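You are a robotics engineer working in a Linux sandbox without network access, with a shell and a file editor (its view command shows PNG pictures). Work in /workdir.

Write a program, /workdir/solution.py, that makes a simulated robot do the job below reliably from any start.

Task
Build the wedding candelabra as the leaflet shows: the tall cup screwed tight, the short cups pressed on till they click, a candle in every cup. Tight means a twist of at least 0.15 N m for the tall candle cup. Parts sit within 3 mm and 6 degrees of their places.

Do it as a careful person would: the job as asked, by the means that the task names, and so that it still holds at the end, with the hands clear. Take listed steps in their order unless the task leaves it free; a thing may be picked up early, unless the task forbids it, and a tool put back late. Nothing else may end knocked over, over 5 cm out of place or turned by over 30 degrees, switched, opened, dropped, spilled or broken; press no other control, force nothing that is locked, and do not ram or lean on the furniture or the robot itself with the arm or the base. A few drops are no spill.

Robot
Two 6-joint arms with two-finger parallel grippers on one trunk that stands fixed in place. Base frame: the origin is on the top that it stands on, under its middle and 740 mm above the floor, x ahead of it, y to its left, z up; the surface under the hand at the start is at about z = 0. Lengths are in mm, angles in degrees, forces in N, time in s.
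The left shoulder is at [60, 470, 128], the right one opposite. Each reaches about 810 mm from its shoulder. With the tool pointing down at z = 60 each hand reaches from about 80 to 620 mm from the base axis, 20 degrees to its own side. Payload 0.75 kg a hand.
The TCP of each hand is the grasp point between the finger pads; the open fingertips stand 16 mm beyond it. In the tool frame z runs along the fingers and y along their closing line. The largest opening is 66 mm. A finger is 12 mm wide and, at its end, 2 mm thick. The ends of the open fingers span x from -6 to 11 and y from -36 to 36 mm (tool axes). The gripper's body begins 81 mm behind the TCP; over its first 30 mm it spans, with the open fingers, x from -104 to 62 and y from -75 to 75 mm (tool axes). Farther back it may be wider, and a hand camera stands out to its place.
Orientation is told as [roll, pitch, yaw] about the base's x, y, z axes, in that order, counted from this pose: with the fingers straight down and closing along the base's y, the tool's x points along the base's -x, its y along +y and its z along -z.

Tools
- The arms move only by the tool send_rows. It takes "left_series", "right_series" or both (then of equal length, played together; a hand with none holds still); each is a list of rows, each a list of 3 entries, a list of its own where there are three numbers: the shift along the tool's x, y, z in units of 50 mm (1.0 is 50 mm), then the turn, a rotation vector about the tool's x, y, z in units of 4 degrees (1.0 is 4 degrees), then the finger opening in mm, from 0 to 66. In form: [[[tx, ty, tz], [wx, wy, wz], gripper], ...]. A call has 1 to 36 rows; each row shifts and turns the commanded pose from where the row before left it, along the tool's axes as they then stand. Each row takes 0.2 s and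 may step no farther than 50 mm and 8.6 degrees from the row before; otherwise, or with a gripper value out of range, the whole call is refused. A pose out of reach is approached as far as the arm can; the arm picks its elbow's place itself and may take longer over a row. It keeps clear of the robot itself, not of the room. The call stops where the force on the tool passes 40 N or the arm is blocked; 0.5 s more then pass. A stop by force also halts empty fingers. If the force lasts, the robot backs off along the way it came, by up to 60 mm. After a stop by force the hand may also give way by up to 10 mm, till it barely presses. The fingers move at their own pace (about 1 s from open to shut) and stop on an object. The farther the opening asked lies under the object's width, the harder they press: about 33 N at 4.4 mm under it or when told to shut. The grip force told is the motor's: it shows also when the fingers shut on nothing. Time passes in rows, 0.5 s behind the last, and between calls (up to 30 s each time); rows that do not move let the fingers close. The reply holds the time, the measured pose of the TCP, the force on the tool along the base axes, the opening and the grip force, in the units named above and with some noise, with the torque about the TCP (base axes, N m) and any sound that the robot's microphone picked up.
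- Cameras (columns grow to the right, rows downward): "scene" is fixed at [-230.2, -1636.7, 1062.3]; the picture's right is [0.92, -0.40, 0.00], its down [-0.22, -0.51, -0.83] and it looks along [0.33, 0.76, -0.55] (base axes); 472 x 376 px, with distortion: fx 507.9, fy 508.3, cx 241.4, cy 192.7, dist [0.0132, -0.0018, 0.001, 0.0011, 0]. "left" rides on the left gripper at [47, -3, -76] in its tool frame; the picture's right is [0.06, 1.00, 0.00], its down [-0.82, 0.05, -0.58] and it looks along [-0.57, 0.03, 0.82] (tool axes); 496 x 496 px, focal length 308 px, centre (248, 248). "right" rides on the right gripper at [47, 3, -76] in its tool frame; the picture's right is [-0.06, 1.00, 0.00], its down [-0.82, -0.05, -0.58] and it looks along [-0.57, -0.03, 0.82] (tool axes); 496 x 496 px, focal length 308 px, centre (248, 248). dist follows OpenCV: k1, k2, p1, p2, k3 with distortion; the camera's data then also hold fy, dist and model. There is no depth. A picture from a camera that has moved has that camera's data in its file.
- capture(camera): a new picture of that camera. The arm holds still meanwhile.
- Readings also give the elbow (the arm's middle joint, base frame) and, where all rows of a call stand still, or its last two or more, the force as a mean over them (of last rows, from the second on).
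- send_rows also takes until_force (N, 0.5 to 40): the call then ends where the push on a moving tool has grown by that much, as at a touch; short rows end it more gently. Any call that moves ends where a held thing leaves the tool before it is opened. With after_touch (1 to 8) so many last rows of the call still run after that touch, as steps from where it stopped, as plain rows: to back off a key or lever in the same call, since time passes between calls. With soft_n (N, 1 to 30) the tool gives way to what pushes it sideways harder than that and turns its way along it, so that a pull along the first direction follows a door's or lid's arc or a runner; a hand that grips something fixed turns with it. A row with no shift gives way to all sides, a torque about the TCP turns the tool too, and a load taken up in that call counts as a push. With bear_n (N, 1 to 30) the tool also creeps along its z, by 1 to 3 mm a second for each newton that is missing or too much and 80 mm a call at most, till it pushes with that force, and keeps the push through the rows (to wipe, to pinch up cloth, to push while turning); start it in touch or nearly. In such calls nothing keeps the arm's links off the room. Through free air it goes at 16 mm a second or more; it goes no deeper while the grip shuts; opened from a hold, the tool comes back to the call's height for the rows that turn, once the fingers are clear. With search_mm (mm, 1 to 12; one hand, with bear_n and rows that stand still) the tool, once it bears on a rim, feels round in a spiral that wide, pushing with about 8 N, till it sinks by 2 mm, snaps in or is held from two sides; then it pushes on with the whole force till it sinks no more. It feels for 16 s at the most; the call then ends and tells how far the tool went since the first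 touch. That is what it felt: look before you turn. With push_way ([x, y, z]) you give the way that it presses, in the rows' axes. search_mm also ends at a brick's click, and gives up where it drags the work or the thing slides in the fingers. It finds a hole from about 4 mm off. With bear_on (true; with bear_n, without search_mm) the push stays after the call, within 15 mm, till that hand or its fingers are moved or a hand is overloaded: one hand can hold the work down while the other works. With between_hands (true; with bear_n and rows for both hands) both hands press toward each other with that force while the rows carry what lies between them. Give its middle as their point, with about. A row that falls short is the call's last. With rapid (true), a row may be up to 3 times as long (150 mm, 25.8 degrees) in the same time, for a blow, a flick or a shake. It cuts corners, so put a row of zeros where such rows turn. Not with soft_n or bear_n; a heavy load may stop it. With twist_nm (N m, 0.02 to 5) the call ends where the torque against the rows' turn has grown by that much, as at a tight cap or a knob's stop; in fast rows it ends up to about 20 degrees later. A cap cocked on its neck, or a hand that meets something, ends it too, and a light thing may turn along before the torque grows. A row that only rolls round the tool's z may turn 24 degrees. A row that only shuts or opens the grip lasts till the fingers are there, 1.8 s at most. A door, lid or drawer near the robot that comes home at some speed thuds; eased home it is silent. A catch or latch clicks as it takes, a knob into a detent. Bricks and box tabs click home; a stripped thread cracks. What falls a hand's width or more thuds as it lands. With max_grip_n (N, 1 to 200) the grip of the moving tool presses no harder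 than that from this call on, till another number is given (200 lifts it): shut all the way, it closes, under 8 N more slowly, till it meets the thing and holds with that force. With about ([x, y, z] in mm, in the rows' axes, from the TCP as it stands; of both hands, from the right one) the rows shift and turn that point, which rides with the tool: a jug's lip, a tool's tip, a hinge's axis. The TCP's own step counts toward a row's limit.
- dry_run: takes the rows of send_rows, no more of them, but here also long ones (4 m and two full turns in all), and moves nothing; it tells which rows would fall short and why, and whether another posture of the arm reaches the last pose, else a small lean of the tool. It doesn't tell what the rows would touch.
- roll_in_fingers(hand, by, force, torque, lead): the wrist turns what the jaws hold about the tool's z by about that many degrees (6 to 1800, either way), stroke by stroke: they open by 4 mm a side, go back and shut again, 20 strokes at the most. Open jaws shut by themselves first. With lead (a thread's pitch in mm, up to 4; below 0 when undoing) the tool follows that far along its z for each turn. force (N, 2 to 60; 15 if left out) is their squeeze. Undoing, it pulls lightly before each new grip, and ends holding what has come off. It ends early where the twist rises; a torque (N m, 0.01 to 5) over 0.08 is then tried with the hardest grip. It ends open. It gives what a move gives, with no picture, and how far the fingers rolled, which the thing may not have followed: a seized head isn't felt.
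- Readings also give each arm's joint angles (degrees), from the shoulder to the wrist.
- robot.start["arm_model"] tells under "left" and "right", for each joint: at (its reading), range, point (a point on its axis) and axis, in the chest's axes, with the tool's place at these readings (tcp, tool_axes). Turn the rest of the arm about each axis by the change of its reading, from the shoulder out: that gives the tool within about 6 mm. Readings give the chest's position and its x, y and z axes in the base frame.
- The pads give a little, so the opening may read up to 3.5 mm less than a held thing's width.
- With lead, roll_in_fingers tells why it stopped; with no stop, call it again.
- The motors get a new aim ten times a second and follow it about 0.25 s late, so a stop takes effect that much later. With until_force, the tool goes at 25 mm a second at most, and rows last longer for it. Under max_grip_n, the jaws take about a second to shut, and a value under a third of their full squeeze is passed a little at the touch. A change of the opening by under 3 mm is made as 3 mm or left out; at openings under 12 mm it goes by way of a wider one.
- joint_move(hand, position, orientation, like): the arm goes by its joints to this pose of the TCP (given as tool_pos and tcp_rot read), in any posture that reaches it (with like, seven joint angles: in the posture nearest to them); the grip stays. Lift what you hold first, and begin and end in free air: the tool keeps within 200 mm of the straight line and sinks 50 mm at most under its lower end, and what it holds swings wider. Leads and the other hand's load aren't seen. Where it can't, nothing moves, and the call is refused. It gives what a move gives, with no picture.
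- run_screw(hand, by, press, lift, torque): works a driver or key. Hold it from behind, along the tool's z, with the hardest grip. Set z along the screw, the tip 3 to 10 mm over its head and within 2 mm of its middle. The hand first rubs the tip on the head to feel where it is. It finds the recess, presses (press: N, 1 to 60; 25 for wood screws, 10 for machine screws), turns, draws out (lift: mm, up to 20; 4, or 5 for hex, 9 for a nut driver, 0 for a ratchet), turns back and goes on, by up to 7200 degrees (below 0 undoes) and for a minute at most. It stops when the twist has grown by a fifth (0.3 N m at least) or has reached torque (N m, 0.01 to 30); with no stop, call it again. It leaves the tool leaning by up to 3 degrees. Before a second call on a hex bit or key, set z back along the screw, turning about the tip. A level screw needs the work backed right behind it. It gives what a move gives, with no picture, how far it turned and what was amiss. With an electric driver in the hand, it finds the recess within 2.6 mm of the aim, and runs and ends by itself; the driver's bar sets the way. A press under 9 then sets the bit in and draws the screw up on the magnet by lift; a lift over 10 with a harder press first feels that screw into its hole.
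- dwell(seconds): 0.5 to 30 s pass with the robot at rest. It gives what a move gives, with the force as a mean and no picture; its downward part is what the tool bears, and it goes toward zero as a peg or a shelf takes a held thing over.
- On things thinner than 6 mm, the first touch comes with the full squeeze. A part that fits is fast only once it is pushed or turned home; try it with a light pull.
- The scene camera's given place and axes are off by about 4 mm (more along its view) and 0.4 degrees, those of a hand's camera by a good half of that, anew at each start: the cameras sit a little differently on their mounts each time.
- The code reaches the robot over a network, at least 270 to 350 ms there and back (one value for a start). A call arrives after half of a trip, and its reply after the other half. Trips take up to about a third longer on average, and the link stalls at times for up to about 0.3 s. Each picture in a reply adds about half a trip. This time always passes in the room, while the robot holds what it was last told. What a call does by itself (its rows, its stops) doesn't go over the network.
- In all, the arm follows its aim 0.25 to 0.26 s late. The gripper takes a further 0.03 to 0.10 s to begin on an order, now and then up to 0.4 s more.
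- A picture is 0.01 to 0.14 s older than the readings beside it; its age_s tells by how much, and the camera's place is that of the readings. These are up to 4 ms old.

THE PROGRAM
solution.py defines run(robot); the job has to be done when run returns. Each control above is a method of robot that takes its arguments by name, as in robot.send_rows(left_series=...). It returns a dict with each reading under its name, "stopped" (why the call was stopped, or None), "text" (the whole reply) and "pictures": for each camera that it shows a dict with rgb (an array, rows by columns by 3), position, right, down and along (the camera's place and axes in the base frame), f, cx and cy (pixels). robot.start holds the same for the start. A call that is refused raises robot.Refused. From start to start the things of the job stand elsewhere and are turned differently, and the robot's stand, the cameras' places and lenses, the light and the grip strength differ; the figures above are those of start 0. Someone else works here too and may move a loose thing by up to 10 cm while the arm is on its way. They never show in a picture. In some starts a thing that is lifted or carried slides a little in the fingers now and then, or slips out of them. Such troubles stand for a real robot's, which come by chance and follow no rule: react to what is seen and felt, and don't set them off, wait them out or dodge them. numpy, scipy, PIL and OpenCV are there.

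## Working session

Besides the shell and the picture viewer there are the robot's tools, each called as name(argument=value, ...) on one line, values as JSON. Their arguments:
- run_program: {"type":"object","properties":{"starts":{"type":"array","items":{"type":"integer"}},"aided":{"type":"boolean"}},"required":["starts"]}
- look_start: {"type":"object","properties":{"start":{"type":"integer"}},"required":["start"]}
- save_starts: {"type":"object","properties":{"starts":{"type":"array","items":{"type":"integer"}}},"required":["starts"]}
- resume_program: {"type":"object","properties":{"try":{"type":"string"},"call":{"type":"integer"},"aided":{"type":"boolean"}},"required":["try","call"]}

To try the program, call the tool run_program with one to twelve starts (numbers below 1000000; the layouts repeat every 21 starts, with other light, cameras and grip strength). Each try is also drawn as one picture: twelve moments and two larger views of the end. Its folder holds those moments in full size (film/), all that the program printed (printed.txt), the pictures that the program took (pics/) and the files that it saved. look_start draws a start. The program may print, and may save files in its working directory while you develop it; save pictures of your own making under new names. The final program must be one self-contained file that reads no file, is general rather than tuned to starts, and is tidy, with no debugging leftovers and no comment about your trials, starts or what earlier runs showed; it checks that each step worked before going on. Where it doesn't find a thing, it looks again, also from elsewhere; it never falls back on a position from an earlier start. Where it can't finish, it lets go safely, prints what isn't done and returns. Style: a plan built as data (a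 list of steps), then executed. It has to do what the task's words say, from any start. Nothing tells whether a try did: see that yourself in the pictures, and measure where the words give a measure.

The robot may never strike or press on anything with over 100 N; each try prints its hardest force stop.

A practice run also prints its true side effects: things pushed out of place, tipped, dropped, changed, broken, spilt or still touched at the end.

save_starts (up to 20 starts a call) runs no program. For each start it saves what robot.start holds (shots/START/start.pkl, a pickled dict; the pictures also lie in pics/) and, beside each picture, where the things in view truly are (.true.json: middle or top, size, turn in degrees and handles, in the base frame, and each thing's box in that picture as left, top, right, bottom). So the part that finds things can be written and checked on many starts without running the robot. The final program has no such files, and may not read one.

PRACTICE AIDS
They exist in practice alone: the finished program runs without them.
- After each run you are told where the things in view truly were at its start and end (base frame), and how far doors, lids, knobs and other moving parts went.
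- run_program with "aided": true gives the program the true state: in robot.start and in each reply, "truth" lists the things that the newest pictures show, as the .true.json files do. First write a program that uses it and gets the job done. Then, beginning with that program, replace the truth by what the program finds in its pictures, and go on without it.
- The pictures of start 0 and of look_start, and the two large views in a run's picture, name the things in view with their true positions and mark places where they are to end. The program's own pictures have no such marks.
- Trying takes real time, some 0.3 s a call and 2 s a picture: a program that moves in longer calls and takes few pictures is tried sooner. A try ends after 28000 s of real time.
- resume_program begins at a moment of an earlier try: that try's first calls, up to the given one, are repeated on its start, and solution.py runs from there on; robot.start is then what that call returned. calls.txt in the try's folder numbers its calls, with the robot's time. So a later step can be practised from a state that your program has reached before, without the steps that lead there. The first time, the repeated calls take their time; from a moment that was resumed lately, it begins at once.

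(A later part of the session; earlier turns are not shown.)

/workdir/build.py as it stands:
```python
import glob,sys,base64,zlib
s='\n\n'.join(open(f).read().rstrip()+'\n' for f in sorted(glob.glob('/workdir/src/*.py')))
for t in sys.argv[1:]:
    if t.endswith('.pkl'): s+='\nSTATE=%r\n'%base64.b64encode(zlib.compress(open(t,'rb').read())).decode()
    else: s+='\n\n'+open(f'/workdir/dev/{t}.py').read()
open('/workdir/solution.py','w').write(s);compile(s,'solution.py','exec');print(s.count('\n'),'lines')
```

```bash
cd /workdir && python3 build.py && cp solution.py bak/solution_045.py && rm -rf bak/src_045 && cp -r src bak/src_045 && sed -n 1,520p solution.py
```

```text
1918 lines
"""Builds the wedding candelabra as its leaflet shows.

Each arm first calibrates itself against the plinth and the drip dishes. The parts are then found in the hand
cameras' pictures and measured by fitting their known shapes to the edges seen: on the table, in the fingers,
and in their places. Lengths are in mm, angles in degrees (joint angles in radians), poses are 4x4 matrices.
"""
from contextlib import suppress
from dataclasses import dataclass
from itertools import product
from typing import Callable

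import cv2
import numpy as np
from scipy import ndimage
from scipy.spatial.transform import Rotation


class Trouble(Exception):
    """A step did not work; the message says what was seen or felt."""


# ---------------------------------------------------------------- poses and kinematics

def shift(x=0.0, y=0.0, z=0.0):
    x, y, z = np.broadcast_arrays(x, y, z)
    pose = np.tile(np.eye(4), x.shape + (1, 1))
    pose[..., :3, 3] = np.stack([x, y, z], -1)
    return pose


def turn(axis, degrees):
    angle = np.radians(degrees)
    i, j = {"x": (1, 2), "y": (2, 0), "z": (0, 1)}[axis]
    pose = np.tile(np.eye(4), np.shape(angle) + (1, 1))
    pose[..., i, i] = pose[..., j, j] = np.cos(angle)
    pose[..., j, i] = np.sin(angle)
    pose[..., i, j] = -np.sin(angle)
    return pose


def twist(values):
    """The pose given by a shift (three numbers) and a rotation vector (three more)."""
    pose = shift(*values[:3])
    pose[:3, :3] = Rotation.from_rotvec(values[3:], degrees=True).as_matrix()
    return pose


def untwist(pose):
    return np.r_[pose[:3, 3], Rotation.from_matrix(pose[:3, :3]).as_rotvec(degrees=True)]


def apply(pose, points):
    return np.asarray(points, float) @ pose[:3, :3].T + pose[:3, 3]


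def norm(vectors):
    return np.linalg.norm(vectors, axis=-1)


def wrap(degrees, period=360.0):
    return (degrees + period / 2) % period - period / 2


def yaw_of(pose):
    return np.degrees(np.arctan2(pose[1, 0], pose[0, 0]))


def lean_of(pose):
    return np.degrees(np.arccos(np.clip(pose[2, 2], -1, 1)))


def squared(pose, like):
    """The pose on the table under a square thing, turned by quarters to be as like the other as it can."""
    return shift(*pose[:2, 3]) @ turn("z", yaw_of(like) + wrap(yaw_of(pose) - yaw_of(like), 90))


def tool_axes(azimuth, tilt=0.0):
    """Fingers down, camera looking along the azimuth, fingertips tilted forward."""
    return turn("z", azimuth) @ turn("y", 180.0 - np.asarray(tilt))


inv = np.linalg.inv
SHOULDER = {"right": np.array([60.0, -470.0, 128.0]), "left": np.array([60.0, 470.0, 128.0])}
UPPER_ARM, ELBOW_OFFSET, FOREARM, HAND = 300.0, 60.0, 300.0, 199.7
JOINT_MIN = np.radians([-150, -55, 32, -110, 16, -150])
JOINT_MAX = np.radians([150, 72, 165, 110, 121, 150])


def forward(side, joints):
    q = np.moveaxis(np.degrees(joints), -1, 0)
    return (shift(*SHOULDER[side]) @ turn("z", q[0]) @ turn("y", q[1]) @ shift(ELBOW_OFFSET, 0, UPPER_ARM)
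            @ turn("y", q[2]) @ shift(z=FOREARM) @ turn("z", q[3]) @ turn("y", q[4]) @ turn("z", q[5])
            @ shift(z=HAND))


def inverse(side, pose):
    """Joint angles with the elbow up; for a pose out of reach, those of the stretched arm."""
    wrist = pose[..., :3, 3] - HAND * pose[..., :3, 2] - SHOULDER[side]
    upper, skew = np.hypot(UPPER_ARM, ELBOW_OFFSET), np.arctan2(ELBOW_OFFSET, UPPER_ARM)
    bend = np.arccos(np.clip((norm(wrist) ** 2 - upper ** 2 - FOREARM ** 2) / (2 * upper * FOREARM), -1, 1))
    waist = np.arctan2(wrist[..., 1], wrist[..., 0])
    shoulder = (np.arctan2(norm(wrist[..., :2]), wrist[..., 2]) - skew
                - np.arctan2(FOREARM * np.sin(bend), upper + FOREARM * np.cos(bend)))
    m = turn("y", -np.degrees(shoulder + bend + skew)) @ turn("z", -np.degrees(waist)) @ pose
    return np.stack([waist, shoulder, bend + skew, np.arctan2(m[..., 1, 2], m[..., 0, 2]),
                     np.arccos(np.clip(m[..., 2, 2], -1, 1)), np.arctan2(m[..., 2, 1], -m[..., 2, 0])], -1)


def polar(side, pose):
    """Azimuth, radius and height of a tool pose about the shoulder; its yaw from that azimuth, its tilt and roll."""
    x, y = pose[:2, 3] - SHOULDER[side][:2]
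    azimuth = np.degrees(np.arctan2(y, x))
    yaw, pitch, roll = Rotation.from_matrix((pose @ tool_axes(0))[:3, :3]).as_euler("ZYX", degrees=True)
    return np.array([azimuth, np.hypot(x, y), pose[2, 3], wrap(yaw - azimuth), -pitch, -roll])


def from_polar(side, values):
    azimuth, radius, z, yaw, tilt, roll = np.moveaxis(np.array(values, float), -1, 0)
    return (shift(*SHOULDER[side][:2]) @ turn("z", azimuth) @ shift(radius, 0, z) @ tool_axes(yaw, tilt)
            @ turn("x", roll))


def sweep(side, start, end, stride, eased=False):
    """Poses from one set of polar values to another, at most a stride (and a quarter as many degrees) apart."""
    change = end - start
    length = norm([np.radians(change[0]) * max(start[1], end[1]), change[1], change[2]])
    angle = norm([change[0] + change[3], change[4], change[5]])
    count = int(max(length, 4 * angle) / stride * (1.57 if eased else 1)) + 1
    shares = np.arange(1, count + 1) / count
    return from_polar(side, start + np.outer((1 - np.cos(np.pi * shares)) / 2 if eased else shares, change))


def least_squares(residuals, start, spread, noise, rounds=4, expected=None):
    """Robust Gauss-Newton; each unknown is held to its expected value by its spread."""
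    x = np.array(start, float)
    expected = np.zeros(len(x)) if expected is None else expected
    for _ in range(rounds):
        r = residuals(x)
        jacobian = np.array([residuals(x + step) - r for step in 1e-3 * np.eye(len(x))]).T / 1e-3
        weight = 0.1 / (noise ** 2 + r ** 2)
        normal = jacobian.T @ (jacobian * weight[:, None]) + np.diag(spread ** -2.0)
        x -= np.linalg.solve(normal, jacobian.T @ (weight * r) + (x - expected) / spread ** 2)
    return x


# ---------------------------------------------------------------- the parts' shapes

def circle(radius, z, count, phase=0.0):
    angle = np.radians(phase + np.arange(count) * 360.0 / count)
    return np.c_[radius * np.cos(angle), radius * np.sin(angle), np.full(count, float(z))]


class Lathe:
    """A turned solid, given by the corners (radius, height) of its section, counter-clockwise."""

    def __init__(self, *corners):
        self.corners = np.array(corners, float)
        self.steps = np.roll(self.corners, -1, 0) - self.corners
        self.normals = self.steps[:, ::-1] * [1, -1] / norm(self.steps)[:, None]
        section = np.zeros((520, 280), np.uint8)
        cv2.fillPoly(section, [np.int32(self.corners * 4)], 1)
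        self.section = cv2.erode(section, np.ones((3, 3))) > 0

    def contains(self, points):
        row, column = np.int32(points[..., 2] * 4), np.int32(norm(points[..., :2]) * 4)
        return self.section[row.clip(0, 519), column.clip(0, 279)] & (row > 0)

    def edges(self, eye):
        """Points on the outlines and sharp rims seen from eye, and the edges' directions there."""
        points, ways = [], []
        for i, ((radius, z), step, normal) in enumerate(zip(self.corners, self.steps, self.normals)):
            if radius > 0:
                rim = circle(radius, z, int(np.clip(radius * 2.5, 12, 56)))
                sight = np.c_[rim[:, :2] @ eye[:2] / radius - radius, eye[2] - rim[:, 2]]
                before, after = sight @ self.normals[i - 1] > 0, sight @ normal > 0
                rim = rim[(before != after) | (before & (normal @ self.normals[i - 1] < 0.55))]
                points.append(rim)
                ways.append(np.cross([0, 0, 1], rim) / radius)
            count = int(norm(step) / 2.5)
            if count and normal[0] > 0.3:
                r, h = (self.corners[i] + np.outer((np.arange(count) + 0.5) / count, step)).T
                cosine = (r - normal[1] * (eye[2] - h) / normal[0]) / max(norm(eye[:2]), 1e-6)
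                r, h, cosine = (values[abs(cosine) < 1] for values in (r, h, cosine))
                for sign in (-1, 1):
                    angle = np.arctan2(eye[1], eye[0]) + sign * np.arccos(cosine)
                    outward = np.c_[np.cos(angle), np.sin(angle)]
                    points.append(np.c_[outward * r[:, None], h])
                    ways.append(np.c_[outward * step[0], np.full(len(h), step[1])] / norm(step))
        return np.vstack(points), np.vstack(ways)


class Block:
    """A square prism. Its edges are those of its top, and with upright=True its two outlines as well."""

    def __init__(self, half, bottom, top, count, upright=False):
        self.half, self.bottom, self.top, self.count, self.upright = half, bottom, top, count, upright

    def contains(self, points):
        z = points[..., 2]
        return (abs(points[..., :2]).max(-1) < self.half - 0.3) & (z > self.bottom) & (z < self.top - 0.3)

    def edges(self, eye):
        points, ways = [], []
        along = np.linspace(-0.85, 0.85, self.count)
        for quarter in turn("z", np.arange(4) * 90.0):
            points.append(apply(quarter, [(self.half, self.half * s, self.top) for s in along]))
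            ways.append(np.tile(quarter[:3, 1], (self.count, 1)))
            x, y, _ = apply(quarter.T, eye)
            if self.upright and (x > self.half) != (y > self.half):
                heights = np.arange(self.bottom + 4, self.top, 3.0)
                points.append(apply(quarter, [(self.half, self.half, z) for z in heights]))
                ways.append(np.tile([0, 0, 1.0], (len(heights), 1)))
        return np.vstack(points), np.vstack(ways)


@dataclass(eq=False)
class Shape:
    name: str
    solids: list            # (solid, its place in the part)
    bulk: list              # (x, y, radius, top): upright cylinders that enclose the part
    marks: list = ()        # (colour, points, weight): the colours by which it is spotted
    period: float = 0.0     # the turn after which it looks the same; 0 for a round part
    width: float = 0.0      # where the fingers hold it
    grip_height: float = 0.0
    core: float = np.inf    # seen from close by, only the edges this near its axis are true to the model

    @property
    def height(self):
        return max(top for *_, top in self.bulk)

    def on_side(self, prop=0.0):
        """Its pose when it lies along x with its middle over the origin, its top end higher by prop."""
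        lean = np.degrees(np.arccos(prop / self.height))
        return shift(z=(self.width + abs(prop)) / 2) @ turn("y", lean) @ shift(z=-self.height / 2)

    @property
    def toppled(self):
        """The shape by which it is spotted when it lies along x."""
        colour, radius, half = self.marks[0][0], self.width / 2, self.height / 2
        axis = np.linspace((5 - half, 0, radius), (half - 5, 0, radius), 7)
        beside, beyond = (0, radius + 14, 0), np.outer((-18, 18), (1, 0, 0))
        around = np.r_[axis + beside, axis - beside, axis[[0, -1]] + beyond]
        return Shape(self.name, [], [], [(colour, axis, 1.0), (colour, around, -0.7)], period=180)

    @property
    def underside(self):
        return np.vstack([circle(r, 0, int(r / 3) + 1) + (x, y, 0)
                          for x, y, radius, _ in self.bulk for r in np.arange(radius, 0, -15)])

    def hides(self, points, eye):
        """Which of the points lie behind the part, seen from eye."""
        rays = (eye - points) / norm(eye - points)[:, None]
        probes = points[:, None] + rays[:, None] * np.r_[1.2:12:1.2, 12:130:2.5][:, None]
        return np.any([solid.contains(probes - place).any(1) for solid, place in self.solids], 0)

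    def edges(self, eye):
        found = [solid.edges(eye - place) for solid, place in self.solids]
        points = np.vstack([points + place for (points, _), (_, place) in zip(found, self.solids)])
        seen = ~self.hides(points, eye) & ((norm(eye) > 220) | (norm(points[:, :2]) < self.core))
        return points[seen], np.vstack([ways for _, ways in found])[seen]


def round_part(name, section, width, grip_height, marks):
    solid = Lathe(*section)
    return Shape(name, [(solid, MIDDLE)], [(0, 0, *solid.corners.max(0))], marks, 0, width, grip_height)


def brass_marks(*heights):
    return [("brass", circle(6, z, 4), 1 / len(heights)) for z in heights]


MIDDLE = np.zeros(3)
ARM_ENDS = circle(85, 0, 4)
ROSES = circle(48, 0, 8)
PLINTH_TOP, DOME_TOP, POST_TOP, STUD_TOP = 24.0, 34.0, 104.0, 117.0
PAN_TOP, STEP_TOP, PIN_TOP = 21.0, 26.0, 38.0

SLAB = Shape("plinth", [(Block(64.7, 0, 22, 14), MIDDLE)],
             [(0, 0, 22, DOME_TOP), (0, 0, 5, STUD_TOP)] + [(x, y, 46, 23) for x, y, _ in circle(46, 0, 4, 45)],
             [("white", np.r_[circle(55, 22, 4), circle(77, 22, 4, 45), circle(60, 22, 8, 22.5)], 0.8),
              ("white", np.r_[circle(77, 22, 4), circle(84, 22, 8, 22.5)], -0.8),
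              ("brass", circle(13, 28, 6), 0.3)], period=90)
POST = Shape("post", [(Lathe((0, 22), (22, 22), (22, 26), (15, 32), (9, DOME_TOP), (0, DOME_TOP)), MIDDLE),
                      (Block(4.5, DOME_TOP, POST_TOP, 3, upright=True), MIDDLE),
                      (Lathe((0, POST_TOP), (3, POST_TOP), (3, 116), (2.2, STUD_TOP), (0, STUD_TOP)), MIDDLE)],
             [(0, 0, 6.5, STUD_TOP)], period=90)
ROSE = Lathe((0, 12), (6, 13), (12, 21), (14, 30), (12.5, 35), (8, 38), (0, 39))
RING = Shape("rose ring", [(Lathe((22.7, 0), (57, 0), (57, 8), (22.7, 8)), MIDDLE)] + [(ROSE, p) for p in ROSES],
             [(0, 0, 71, 16)] + [(x, y, 14, 39) for x, y, _ in ROSES],
             [("pink", np.vstack([circle(8, 32, 5) + p for p in ROSES[::2]]), 0.7), ("green", circle(28, 8, 8), 0.4)],
             period=90, width=28, grip_height=32, core=25)
ARM_END = Shape("arm's end", [(Lathe((0, 18), (11.7, 18), (11.9, PAN_TOP), (7, PAN_TOP), (7, STEP_TOP), (4, STEP_TOP),
                                     (4, 36), (2.7, PIN_TOP), (0, PIN_TOP)), MIDDLE)], [(0, 0, 12.5, PIN_TOP)])
CROSSPIECE = Shape("crosspiece",
                   [(Lathe((0, 0), (15.3, 0), (15.2, 14), (0, 14)), MIDDLE), (Block(4.9, 14, 14, 4), MIDDLE)]
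                   + [(ARM_END.solids[0][0], p) for p in ARM_ENDS],
                   [(0, 0, 15, 14)] + [(x, y, 12.5, PIN_TOP) for x, y, _ in ARM_ENDS]
                   + [(x, y, 5, 18) for r in (24, 38, 52, 66) for x, y, _ in circle(r, 0, 4)],
                   [("brass", circle(10, 12, 4, 45), 0.25), ("brass", np.r_[circle(30, 8, 4), circle(55, 8, 4)], 0.3),
                    ("brass", np.r_[circle(79, 21, 4), circle(91, 21, 4)], 0.55)], period=90, width=30, grip_height=17)
COLUMN = round_part("column", [(7.5, 0), (14.5, 0), (14.6, 4), (9.5, 7), (9.5, 12), (13.7, 16), (16.1, 21.7),
                               (17.1, 28), (16.2, 34), (12.9, 39.4), (8.8, 45.3), (14.4, 51.3), (14.9, 55.9),
                               (8.1, 55.9)],
                    width=33, grip_height=36, marks=brass_marks(12, 27, 39))
TALL_CUP = round_part("tall cup", [(0, 0), (11.8, 0), (11.8, 3), (8.9, 6), (8.9, 31), (14.1, 37.1), (14.7, 57.6),
                                   (15.3, 58.6), (15.8, 59.7), (12.6, 59.7), (11.9, 56.5), (10.9, 38), (0, 38)],
                      width=31, grip_height=53, marks=brass_marks(12, 33, 48))
SHORT_CUP = round_part("short cup", [(0, 0), (11.8, 0), (11.9, 3), (8.5, 6), (8.5, 11), (14.2, 16.4), (14.8, 37),
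                                     (15.2, 37.6), (15.9, 38.7), (12.7, 38.7), (11.8, 35.6), (10.9, 17), (0, 17)],
                       width=31, grip_height=32, marks=brass_marks(12, 21, 33))
DISH = round_part("drip dish", [(8.5, 0.7), (12, 0), (25.4, 2.2), (27.1, 12.8), (24.2, 12.7), (24.2, 4), (7.2, 3.7)],
                  width=54, grip_height=18, marks=[("white", circle(18, 8, 8), 1.0), ("white", circle(36, 8, 8), -0.8)])
CANDLE = round_part("candle", [(0, 0), (9.4, 0), (10.56, 2.5), (10.56, 76), (9.1, 99), (3.25, 108.8), (0, 108.8)],
                    width=21, grip_height=75, marks=[("wax", circle(3, z, 4), 0.34) for z in (37, 62, 87)]
                    + [("wax", circle(25, z, 8), -0.3) for z in (37, 62, 87)])
BRASS = (COLUMN, TALL_CUP, SHORT_CUP)
SLENDER = BRASS + (CANDLE,)     # these can fall over
RACK_FLOOR = 8.0
RACK = Shape("candle rack", [(Block(25, 0, 30, 2), np.array([x, 0.0, 0.0])) for x in range(-100, 101, 50)],
             [(x, 0, 29, 30) for x in range(-100, 101, 25)], period=180)


@dataclass(eq=False)
class Thing:
    shape: Shape
    pose: np.ndarray        # in the base frame; while it is held, in the tool's frame
    placed: bool = False

    @property
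    def xy(self):
        """Where its middle is."""
        return apply(self.pose, (0, 0, self.shape.height / 2))[:2]

    @property
    def lies(self):
        return lean_of(self.pose) > 45

    @property
    def bulk(self):
        """Cylinders (x, y, radius, top) that stand on the table and enclose the thing."""
        x, y, radius, top = np.transpose(self.shape.bulk)
        lean = np.sin(np.radians(lean_of(self.pose)))
        shares = np.linspace(0, 1, 2 + int(lean * self.shape.height / 12)) if lean > 0.1 else [1]
        ends = [apply(self.pose, np.c_[x, y, top * share]) for share in shares]
        return np.vstack([np.c_[end[:, :2], radius, end[:, 2] + radius * lean] for end in ends])


# ---------------------------------------------------------------- pictures

TABLE_LOW, TABLE_HIGH = np.array([-20.0, -800.0]), np.array([660.0, 300.0])


def mount_of(side):
    """The hand camera's pose in the tool frame, as it is meant to be."""
    sign = 1 if side == "right" else -1
    pose = shift(47.0, 2.8 * sign, -75.7)
    axes = [[-0.0599 * sign, -0.8166, -0.574], [0.9982, -0.049 * sign, -0.0344 * sign], [0.0, -0.5751, 0.8181]]
    pose[:3, :3] = Rotation.from_matrix(axes).as_matrix()
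    return pose


def finger_outline(gap, sign):
    """Corners of a finger as the hand camera sees it: outer edge, two tip corners, inner edge."""
    corners = np.array([[14.06, 16.14, -15], [8.64, 0.07, 16], [-1.51, -0.12, 15.31], [-18.2, 4.58, -30]])
    return (corners + [0, gap / 2, 0]) * [1, sign, 1]


def ramp(values, low, high):
    return np.clip((values - low) / (high - low), 0, 1)


def likeness(colour, rgb):
    """How much pixels look like brass, white, pink, green, wax or wood, from 0 to 1."""
    red, green, blue = np.moveaxis(np.log(rgb / 225 + 0.03), -1, 0)
    warm, yellow = red - green, green - blue
    if colour == "brass":
        return ramp(yellow - 0.6 * warm, 0.17, 0.33) * ramp(warm, -0.12, -0.04)
    if colour == "white":
        return ramp(yellow, 0.1, 0.05) * ramp(green, -0.9, -0.6) * ramp(warm, 0.2, 0.12)
    if colour == "pink":
        return ramp(warm - yellow, 0.4, 0.7) * ramp(warm, 0.25, 0.4)
    if colour == "green":
        return ramp(warm, -0.05, -0.13)
    if colour == "wax":
        return ramp(yellow - warm, 0.03, 0.1) * ramp(yellow, 0.33, 0.26) * ramp(warm, 0.15, 0.11) * ramp(warm, -0.05, 0)
    return ramp(abs(warm - 0.11), 0.11, 0.07) * ramp(abs(yellow - 0.15), 0.16, 0.12) * ramp(green, -1.5, -1.2)


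class View:
    """One picture of a hand camera, with the joint readings that go with it."""

    def __init__(self, arm, picture):
        self.arm, self.gap, self.focal = arm, arm.gap, picture["f"]
        self.centre = np.array([picture["cx"], picture["cy"]]) - 0.5
        self.joints = inverse(arm.side, arm.camera_bias @ camera_pose(picture) @ inv(mount_of(arm.side)))
        self.image = cv2.GaussianBlur(picture["rgb"], (0, 0), 0.6)
        self.clear = np.zeros(self.image.shape[:2], np.uint8)
        self.clear[3:-3, 3:-3] = 1
        for sign in (-1, 1):
            outer, near, far, inner = self.pixels(apply(inv(arm.mount), finger_outline(self.gap, sign)))
            side = self.centre[0] + sign * 400
            corners = [near + (outer - near) * 9, near, far, far + (inner - far) * 9, (side, 900)]
            cv2.fillPoly(self.clear, [np.int32(corners)], 0)
            cv2.fillPoly(self.clear, [np.int32([far + (0, 18), (side, 225), (side, 900)])], 0)
        self.clear = cv2.erode(self.clear, np.ones((7, 7)))

    @property
    def tool(self):
        return self.arm.true_pose(self.joints)

    @property
    def camera(self):
        return self.tool @ self.arm.mount

    def pixels(self, points):
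        """Projects points that are given in the camera's frame."""
        return points[..., :2] / np.maximum(points[..., 2:], 1.0) * self.focal + self.centre

    def project(self, points):
        return self.pixels(apply(inv(self.camera), points))

    def sample(self, pixels, image=None):
        image = self.image if image is None else image
        return cv2.remap(image, np.float32(pixels.clip(-9, 999)), None, cv2.INTER_LINEAR).astype(np.float32)

    def shows(self, pixels):
        column, row = np.moveaxis(np.int32(pixels.clip(0, len(self.clear) - 1)), -1, 0)
        return self.clear[row, column] > 0

    def cover(self, shape, pose):
        """Leaves out the part of the picture that a thing in the fingers takes up."""
        for x, y, radius, top in shape.bulk:
            rims = np.vstack([circle(radius + 1, z, 24) + (x, y, 0) for z in (0, top)])
            pixels = self.project(apply(pose, rims))
            cv2.fillConvexPoly(self.clear, cv2.convexHull(np.int32(pixels.clip(-2000, 2000))), 0)


def camera_pose(picture):
    pose = shift(*picture["position"])
    pose[:3, :3] = Rotation.from_matrix(np.c_[picture["right"], picture["down"], picture["along"]]).as_matrix()
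    return pose


class Edges:
    """Points on a model's edges in one view, with the picture's edges found across each of them."""

    def __init__(self, view, pose, points, ways, span, pale=False):
        self.view, self.points, self.span = view, points, span
        self.to_camera = inv(view.camera) @ pose
        self.pixels = view.pixels(apply(self.to_camera, points))
        along = view.pixels(apply(self.to_camera, points + 0.1 * ways)) - self.pixels
        along /= norm(along)[:, None] + 1e-9
        self.normals = along[:, ::-1] * [-1, 1]
        self.steps = np.arange(-span - 1, span + 1.1, 0.5)
        across = self.pixels[:, None] + self.normals[:, None] * self.steps[:, None]
        profile = np.mean([view.sample(across + along[:, None] * s) for s in (-1.2, 0, 1.2)], 0)
        change = profile[:, 2:] - profile[:, :-2]
        slope = np.maximum(-change[..., 2], 0) if pale else norm(change) / 1.4
        left, middle, right = slope[:, :-2], slope[:, 1:-1], slope[:, 2:]
        peak = (middle > left) & (middle >= right) & (middle > 3.5)
        self.offsets = self.steps[2:-2] + 0.25 * (left - right) / np.minimum(left - 2 * middle + right, -1e-6) * peak
        self.strength = peak * middle / (middle + (25 if pale else 12))

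    def moved(self, motion):
        """How far across the edges the points move in the picture, for a motion in the model's frame."""
        return ((self.view.pixels(apply(self.to_camera @ motion, self.points)) - self.pixels) * self.normals).sum(1)

    def nearest(self, expected, window):
        """The offset and the strength of the best edge near the expected offset, for each point."""
        merit = self.strength * np.exp(-0.5 * ((self.offsets - np.reshape(expected, (-1, 1))) / window) ** 2)
        rows, best = np.arange(len(merit)), merit.argmax(1)
        return self.offsets[rows, best], merit[rows, best]


def edges_of(view, shape, pose, span, others=()):
    """The edges of a part that a view should show; others are the things that may hide them."""
    eye = view.camera[:3, 3]
    points, ways = shape.edges(apply(inv(pose), eye))
    seen = view.shows(view.project(apply(pose, points)))
    for other in others:
        if seen.any():
            into = inv(other.pose)
            seen[seen] = ~other.shape.hides(apply(into @ pose, points[seen]), apply(into, eye))
    if seen.sum() < np.clip(0.2 * len(seen), 10, 30):
        return None
    return Edges(view, pose, points[seen], ways[seen], span, pale=shape is SLAB)


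def fit(shape, pose, views, spread, others=(), pivot=np.eye(4)):
    """Moves a part's pose till its edges match the views.

    It moves by about the spread: along the axes of the pivot, a pose in the part's frame, and about them.
    Returns the pose, and from 0 to 1 how well the edges are borne out.
    """
    def motion(values):
        return pivot @ twist(values) @ inv(pivot)

    spread = np.maximum(np.array(spread, float), 1e-3)
    start, random, quality = pose, np.random.default_rng(0), 0.0
    for narrowing in (1.0, 0.3, 0.0):
        found = []
        for view in views:
            scale = view.focal / norm(view.camera[:3, 3] - pose[:3, 3])
            span = np.ceil(3 + narrowing * scale * 2 * (spread[:3].max() + spread[3:].max()))
            found.append(edges_of(view, shape, pose, min(span, 40), others))
        found = [edges for edges in found if edges]
        if not found:
            return pose, 0.0
        slopes = [np.transpose([edges.moved(motion(step)) / 0.01 for step in 0.01 * np.eye(6)]) for edges in found]
        gone, best = untwist(inv(start @ pivot) @ pose @ pivot), np.zeros(6)
        for share in (1.0, 0.4, 0.15) if narrowing else ():
            trials = np.vstack([best, best + random.normal(size=(500, 6)) * spread * narrowing * share])
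            merit = -0.006 * (((trials + gone) / spread) ** 2).sum(1) * sum(len(s) for s in slopes)
            for edges, slope in zip(found, slopes):
                blur = 1.4 + 0.12 * edges.span * share
                field = ndimage.gaussian_filter1d(ndimage.maximum_filter1d(edges.strength, 3), blur) * blur
                index = np.int32((trials @ slope.T + edges.span) * 2 + 0.5).clip(0, field.shape[1] - 1)
                merit += field[np.arange(len(slope)), index].sum(1)
            best = trials[merit.argmax()]
        slope = np.vstack(slopes)
```

```bash
cd /workdir && grep -n "#" solution.py | cut -c1-150; echo; grep -n -i -E "truth|pickle|open\(|debug|trial|start [0-9]|run [0-9]|imwrite|sleep" solution.py | cut -c1-140; python3 -m pyflakes solution.py 2>&1 | head; awk 'length>120' solution.py | wc -l; grep -n "print(" solution.py | cut -c1-140
```

```text
22:# ---------------------------------------------------------------- poses and kinematics
146:# ---------------------------------------------------------------- the parts' shapes
219:    solids: list            # (solid, its place in the part)
220:    bulk: list              # (x, y, radius, top): upright cylinders that enclose the part
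221:    marks: list = ()        # (colour, points, weight): the colours by which it is spotted
222:    period: float = 0.0     # the turn after which it looks the same; 0 for a round part
223:    width: float = 0.0      # where the fingers hold it
225:    core: float = np.inf    # seen from close by, only the edges this near its axis are true to the model
317:SLENDER = BRASS + (CANDLE,)     # these can fall over
326:    pose: np.ndarray        # in the base frame; while it is held, in the tool's frame
348:# ---------------------------------------------------------------- pictures
645:# ---------------------------------------------------------------- the arms
648:ROW_GRAIN = np.array([0.1, 0.1, 0.1, 0.01, 0.01, 0.01])     # the robot rounds each row to this
650:# how far each joint stays behind its command: under the arm's weight, and for friction
668:    # joint offsets, shift and lean of the foot, shift and turn of the camera, give of shoulder, elbow and wrist
679:    # ---- where it is
754:    # ---- moving it
842:# ---------------------------------------------------------------- calibration
947:# ---------------------------------------------------------------- what stands on the table
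952:# azimuth and radius about the shoulder, and tilt: from there the cameras see the whole work place
957:# yaw, tilt, distance and roll of views round a point
1055:    # ---- room
1143:    # ---- finding things
1255:# ---------------------------------------------------------------- choosing grips
1257:PAD = 3.5       # the middle of the finger pads lies this far along the tool's x
1260:# the tilts at which a part can be held, the best one first
1263:BACKWARD = (-15, -25)       # further tilts, to fetch a part from beside an arm's foot
1264:# tilts from the axis of a part that lies: to set it on its foot, and to lay it elsewhere
1274:    grip: np.ndarray        # the tool's pose in the thing's frame
1275:    spin: np.ndarray        # the turn about its own axis after which the grip applies to it as it lies
1416:# ---------------------------------------------------------------- handling
1418:# how a part may shift and turn in the fingers, in the tool's axes: as it is gripped, and when it slides
1420:ASKEW = {CANDLE: (1, 1, 1, 4, 1, 1)}                    # and so many times that, where it can lean between them
1421:SINKS, SWINGS = range(-9, 25, 3), (-7, 0, 7, 20)        # how far it may have slid and turned
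1422:# where a part that does not go in, or that sticks, is tried next; x points away from the shoulder
1712:# ---------------------------------------------------------------- the steps
1718:    seat: np.ndarray            # where the part belongs, in the plinth's frame
1719:    guides: list                # (shape, height) of what it is aimed at, the coarser one first
1720:    gates: tuple                # the heights above its seat at which the way in narrows
1721:    rest: float = 2.5           # how far above its seat it may come to rest, before it is fastened
1722:    tilts: tuple = None         # the tilts at which it may be held, if not all will do
1724:    secure: Callable = None     # what is done to it before it is let go
1725:    fasten: Callable = None     # and after that
1879:# ---------------------------------------------------------------- the plan

512:            trials = np.vstack([best, best + random.normal(size=(500, 6)) * spread * narrowing * share])
513:            merit = -0.006 * (((trials + gone) / spread) ** 2).sum(1) * sum(len(s) for s in slopes)
517:                index = np.int32((trials @ slope.T + edges.span) * 2 + 0.5).clip(0, field.shape[1] - 1)
519:            best = trials[merit.argmax()]
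879:    trials = np.array(list(product(np.arange(-6, 6.1, 0.5), repeat=3))) * [1, 1, 1.4]
880:    index = np.int32((trials @ slope.T + edges.span) * 2 + 0.5).clip(0, edges.strength.shape[1] - 1)
882:    return sighting_from(edges, None, slope @ trials[merit.argmax()])
python3.13: No module named pyflakes
0
1858:            print(f"looking round: {trouble}")
1875:            print(f"{step.name}: {trouble}")
1911:        print(f"Giving up: {trouble}. Not done: {', '.join(step.name for step in steps)}.")
```

```bash
cd /workdir && sed -n '/^# -* taking/,$p' solution.py | head -5; cat src/80* | sed -n 1,330p
```

```text
# ---------------------------------------------------------------- handling

# how a part may shift and turn in the fingers, in the tool's axes: as it is gripped, and when it slides
GRIPPED, SLID = (1.5, 0.6, 1.5, 0.3, 0.6, 0.5), (2, 0.6, 2.5, 0.6, 3, 0.6)
ASKEW = {CANDLE: (1, 1, 1, 4, 1, 1)}                    # and so many times that, where it can lean between them
SINKS, SWINGS = range(-9, 25, 3), (-7, 0, 7, 20)        # how far it may have slid and turned
# where a part that does not go in, or that sticks, is tried next; x points away from the shoulder
FEELS = np.vstack([MIDDLE, circle(0.9, 0, 5, 180), circle(1.8, 0, 8, 180), circle(3.4, 0, 2, 180)])
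SHAKES = np.vstack([(-1.3, 0, 0), MIDDLE, circle(1.3, 0, 3, 120), circle(2.4, 0, 4, 180)])
TIGHT, STROKE = 0.22, 135


def lower(arm, goal, stride=6.0, slack=-np.inf):
    """Brings the tool straight down in steps that correct its drift. Only within slack of the goal may it touch."""
    height, free = arm.goal[2, 3] - goal[2, 3], None
    for step, height in enumerate(np.linspace(height, 0, int(max(height, 0) / stride) + 2)[1:]):
        if step:
            arm.learn()
        arm.follow([shift(z=height) @ goal])
        free = arm.support if free is None else min(free, arm.support) if step > 1 else arm.support
        if arm.support > free + 9 and arm.pose[2, 3] > goal[2, 3] + slack:
            raise Trouble("the hand meets something on its way down")


def rise(arm, height, stride=5.0):
    """Lifts the tool straight up; at the edge of its reach it leans as much as it must."""
    leans = turn("y", sorted(range(-12, 13, 2), key=abs))
    levels = [shift(z=z) @ arm.goal @ leans for z in np.linspace(0, height, int(height / stride) + 2)[1:]]
    arm.follow([poses[arm.reaches(poses).argmax()] for poses in levels if arm.reaches(poses).any()] or [arm.goal])


def close_on(bench, arm, thing, grip):
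    """Comes down over a part, looks at it once more and shuts the fingers on it; grip is in the part's frame."""
    shape = thing.shape
    above = shift(z=hover_for(shape))
    arm.failed.append(thing.pose @ grip)
    bench.travel(arm, above @ thing.pose @ grip)
    arm.set_fingers(opening_for(shape))
    pose, quality = fit_loose(thing, [arm.look()], bench.standing(thing))
    if quality < 0.33:
        bench.lose(thing)
        raise Trouble(f"the {shape.name} is not where it was")
    thing.pose, grasp = pose, pose @ grip
    arm.follow([shift(z=-8) @ above @ grasp])
    arm.align(MIDDLE, grasp[:2, 3], 1.2)
    lower(arm, grasp, stride=8, slack=3)
    for _ in range(3):
        if arm.miss()[2] > 1.5:
            arm.learn(1.0)
            arm.follow([grasp])
    arm.align(MIDDLE, grasp[:2, 3], 0.9)
    if arm.miss()[2] > 9:
        raise Trouble(f"the hand does not get down to the {shape.name}")
    arm.set_fingers(0, FIRM if thing.lies else SQUEEZE[shape])
    if not arm.grips(shape):
        arm.set_fingers(opening_for(shape))
        bench.lose(thing)
        raise Trouble(f"the fingers do not shut on the {shape.name}")
    arm.failed.pop()


def take(bench, move):
    arm, thing = move.arm, move.thing
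    close_on(bench, arm, thing, move.spin @ move.grip)
    pose = inv(arm.pose) @ thing.pose @ move.spin
    thing.pose = shift(y=-apply(pose, move.grip[:3, 3])[1]) @ pose
    arm.held = thing
    rise(arm, lift_for(thing.shape), stride=4)


def sight_held(arm):
    """Looks how the part lies in the fingers, in case it has slid; returns the view, without the part."""
    def refit(spread, sunk=0, swung=0):
        pose = shift(z=-sunk) @ view.tool @ turn("y", swung) @ thing.pose
        spread = np.multiply(spread, ASKEW.get(thing.shape, 1))
        return fit(thing.shape, pose, [view], spread, pivot=inv(pose) @ view.tool)

    view, thing = arm.look(), arm.held
    pose, quality = refit(GRIPPED)
    slid = best_of(refit(GRIPPED, sunk) for sunk in SINKS)
    turned = best_of(refit(SLID, sunk, swung) for sunk, swung in product((0, 5, 10, 15), SWINGS))
    for (other, rival), margin in ((slid, 0.1), (turned, 0.15)):
        if rival > quality + margin:
            pose, quality = other, rival
    if quality < 0.3 or not arm.grips(thing.shape):
        raise Trouble(f"the {thing.shape.name} is not seen in the fingers")
    thing.pose = inv(view.tool) @ pose
    view.cover(thing.shape, pose)
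    return view


def vantages(bench, arm, view, above, guide):
    """Two tool poses near the one above the seat, from which the camera sees the guide past the part in the hand."""
    ahead = turn("z", yaw_of(above) + 180)
    forth, aside = (-90, -65, -40, -20, 0, 20, 40), (-100, -70, -45, -25, 0, 25, 45, 70, 100)
    offsets = np.array(list(product(forth, aside, (0, 25))), float)
    poses = shift(*apply(ahead, offsets).T) @ above
    points = apply(guide.pose, guide.shape.edges(apply(inv(guide.pose), (above @ arm.mount)[:3, 3]))[0])
    points = np.vstack([points + step for step in circle(5, 0, 4)])
    shown = np.array([view.shows(view.pixels(apply(inv(pose @ arm.mount), points))).mean() for pose in poses])
    free = arm.reaches(poses) & (bench.room(arm, poses, arm.gap, bench.standing(), arm.held) > 12)
    merit = np.where(free, shown - norm(offsets) / 250, -np.inf)
    first = merit.argmax()
    second = np.where(norm(offsets[:, :2] - offsets[first, :2]) > 40, merit, -np.inf).argmax()
    return [poses[i] for i in (second, first) if free[i] and shown[i] > 0.3]


def sight_seat(bench, arm, step):
    """Brings the part over its place and measures that place, by the parts that guide it there."""
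    def guide_at(shape, z):
        return Thing(shape, shift(*seat[:2, 3], z + seat[2, 3] - step.seat[2, 3]) @ turn("z", yaw_of(seat)))

    seat, views = bench.seat(step), []
    view = sight_held(arm)
    place = easiest_turn(bench, arm, seat, step.entry)
    if place is None:
        raise Trouble(f"the {step.shape.name} cannot be put in as it is held")
    above = shift(z=step.entry + 24) @ place @ inv(arm.held.pose)
    for pose in vantages(bench, arm, view, above, guide_at(*step.guides[0])) + [above]:
        bench.travel(arm, pose)
        views.append(sight_held(arm))
    spin, found = inv(seat) @ place, []
    for shape, z in step.guides:
        guide, spread = guide_at(shape, z), 1.0 if found else 3.5
        pose, quality = fit(shape, guide.pose, views, (spread, spread, 0.6, 0, 0, 0), found)
        if quality < 0.35:
            raise Trouble(f"the {shape.name} is not seen where the {step.shape.name} belongs")
        seat = pose @ inv(guide.pose) @ seat
        found.append(Thing(shape, pose))
    return seat @ spin


def height_over(arm, place):
    return (arm.pose @ arm.held.pose)[2, 3] - place[2, 3]


def dip(arm, place, height, free, push):
    """Lowers the part by the shoulder alone, which keeps it from drifting; says whether it got down to the height."""
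    step = -2.0 / arm.slope(LIFT, arm.held.pose[:3, 3])[2]
    arm.turn_only({LIFT: step})
    for _ in range(12):
        if height_over(arm, place) < height or arm.support > free + push:
            break
        arm.drive([arm.aim + step * np.eye(6)[LIFT]])
    return height_over(arm, place) < height


def sink(arm, place, free, push, floor=-7.0):
    """Lowers the part till it bears with the push, or to the floor; returns how far above its place it is then."""
    goal = place @ inv(arm.held.pose)
    aim = height_over(arm, place)
    while aim > floor - 24 and height_over(arm, place) > floor:
        aim -= 4.0 if aim > floor + 16 else 2.0
        arm.follow([shift(z=aim) @ goal])
        if arm.support > free + push:
            break
    return height_over(arm, place)


def insert(arm, place, gates, rest):
    """Threads the part over or into its counterpart, which narrows at each of the gates' heights.

    It is to come to rest no higher than given.
    """
    name, bottom, goal = arm.held.shape.name, arm.held.pose[:3, 3], place @ inv(arm.held.pose)
    outward = turn("z", polar(arm.side, goal)[0])
    lower(arm, shift(z=gates[0] + 4) @ goal, stride=5)
    free = arm.support
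    for gate, following in zip(gates, gates[1:] + (None,)):
        for offset in apply(outward, FEELS):
            arm.align(bottom, (place[:3, 3] + offset)[:2], 0.5)
            if dip(arm, place, max(gate - 3, rest), free, 5):
                break
            arm.follow([shift(z=gate + height) @ goal for height in (3, 6, 8)])
            arm.follow([shift(*offset) @ shift(z=gate + 3) @ goal])
        else:
            raise Trouble(f"the {name} does not go in")
        floor = following + 4 if following else -7
        height = sink(arm, place, free, 6, floor)
        for offset in apply(outward, SHAKES):
            if height < max(floor, rest):
                break
            arm.follow([shift(z=height + 6) @ goal])
            arm.align(bottom, (place[:3, 3] + offset)[:2], 0.6, tries=3)
            height = sink(arm, shift(*offset) @ place, free, 6, floor)
        if height > max(floor, rest):
            raise Trouble(f"the {name} sticks {height:.0f} mm above its place")
    if height < floor and arm.support < free + 4:
        raise Trouble(f"the {name} meets nothing in its place")


def push_down(arm):
    """Pushes straight down on what the tool bears on, harder and harder, till it clicks or the tool slips."""
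    start = arm.pose[:3, 3]
    arm.aim, arm.heading = arm.joints, np.eye(6)[LIFT]
    for push in range(6, 60, 3):
        if arm.clicked or arm.support > 30 or norm(arm.pose[:3, 3] - start) > (8 if arm.held else 2.5):
            break
        arm.drive([arm.aim], push)
        arm.learn(0.6, (ELBOW, WRIST))
    arm.turn_only({})


def press_home(bench, cup):
    """Unless the cup has clicked, presses it down with a fingertip on either side of its rim."""
    if any(arm.clicked for arm in bench.arms.values()):
        return
    arm, tips = bench.arms["right"], np.array([7.0, 0, 16])
    rim = shift(*apply(cup.pose, (0, 0, cup.shape.height)))
    goals = rim @ tool_axes(polar(arm.side, rim)[0], np.arange(6, 30, 2)) @ shift(*-tips)
    goal = goals[arm.reaches(shift(z=32) @ goals).argmax()]
    bench.travel(arm, shift(z=24) @ goal)
    arm.set_fingers(25.5)
    lower(arm, shift(z=6) @ goal)
    free = arm.support
    arm.align(tips, cup.xy, 0.6)
    for depth in range(-3, 18, 3):
        arm.follow([shift(z=-depth) @ goal])
        if arm.support > free + 5 or (depth > 0 and arm.miss()[2] > 5):
            break
    push_down(arm)
    arm.goal = arm.pose
    rise(arm, 35)
    if not arm.clicked:
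        raise Trouble(f"the {cup.shape.name} does not click")


def start_thread(arm):
    arm.turn_only({})
    arm.roll_to(STROKE)


def screw_tight(bench, cup):
    """Turns the cup down its thread, stroke by stroke, till it bears the twist that counts as tight."""
    arm, frictions = bench.arms["right"], [0.06]
    cup.pose = shift(*cup.pose[:3, 3]) @ turn("z", polar(arm.side, cup.pose)[0])
    close_on(bench, arm, cup, shift(z=cup.shape.grip_height - 5) @ tool_axes(0))
    arm.turn_only({})
    for _ in range(14):
        arm.roll_to(STROKE, twist_nm=TIGHT)
        if np.degrees(arm.aim[ROLL]) > STROKE - 1:
            frictions.append(arm.twisting)
        elif bears_twist(arm, np.median(frictions) + TIGHT):
            cup.pose[2, 3] = POST_TOP
            return step_back(arm, cup.shape)
        arm.set_fingers(release_for(cup.shape))
        arm.roll_to(-STROKE)
        arm.set_fingers(0)
        if not arm.grips(cup.shape):
            break
    step_back(arm, cup.shape)
    raise Trouble(f"the {cup.shape.name} does not get tight")


def bears_twist(arm, torque):
    """Turns on in small steps; says whether the twist rises to the torque."""
    for _ in range(16):
        arm.roll_to(np.degrees(arm.aim[ROLL]) + 0.5)
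        if arm.twisting > torque:
            return True
    return False


def step_back(arm, shape):
    arm.turn_only({})
    arm.set_fingers(release_for(shape))
    arm.goal = arm.pose
    rise(arm, hover_for(shape))


def let_go(arm, pose):
    thing, arm.held = arm.held, None
    thing.pose = pose
    step_back(arm, thing.shape)


def set_down(bench, arm, place):
    shape = arm.held.shape
    bench.travel(arm, shift(z=35) @ place @ inv(arm.held.pose))
    with suppress(Trouble):
        sight_held(arm)
    lower(arm, shift(z=8) @ place @ inv(arm.held.pose))
    if sink(arm, place, arm.support, 3) > 3:
        raise Trouble(f"the {shape.name} does not come down on the table")
    let_go(arm, place)


def put_aside(bench, arm):
    """Sets what the arm holds down on a free spot nearby."""
    for spot in bench.free_spots(arm.held.shape, arm.pose[:2, 3], most=30):
        place = easiest_turn(bench, arm, spot, 25)
        if place is not None:
            return set_down(bench, arm, place)
    raise Trouble(f"there is no free spot for the {arm.held.shape.name}")
```

```bash
cd /workdir && sed -i 's/\btrials\b/guesses/g' src/*.py && python3 build.py && grep -n "guesses" solution.py | cut -c1-125; awk 'length>120' solution.py | wc -l; python3 -c "import ast;ast.parse(open('solution.py').read())" && cp solution.py bak/solution_045.py && rm -rf bak/src_045 && cp -r src bak/src_045; diff <(sed 's/\btrials\b/guesses/g' bak/solution_043.py) solution.py
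```

```text
1918 lines
512:            guesses = np.vstack([best, best + random.normal(size=(500, 6)) * spread * narrowing * share])
513:            merit = -0.006 * (((guesses + gone) / spread) ** 2).sum(1) * sum(len(s) for s in slopes)
517:                index = np.int32((guesses @ slope.T + edges.span) * 2 + 0.5).clip(0, field.shape[1] - 1)
519:            best = guesses[merit.argmax()]
601:    def guesses(self, shape, lying):
879:    guesses = np.array(list(product(np.arange(-6, 6.1, 0.5), repeat=3))) * [1, 1, 1.4]
880:    index = np.int32((guesses @ slope.T + edges.span) * 2 + 0.5).clip(0, edges.strength.shape[1] - 1)
882:    return sighting_from(edges, None, slope @ guesses[merit.argmax()])
1243:                     for lying in {False, fallen and shape in SLENDER} for guess in mosaic.guesses(shape, lying)
0
989c989,990
<             points = points[(norm(points[:, :2] - (x, y)) > radius + 14) | (points[:, 2] > top + 30)]
---
>             blur = np.where(points[:, 2] < 50, 26, 14)
>             points = points[(norm(points[:, :2] - (x, y)) > radius + blur) | (points[:, 2] > top + 30)]
```

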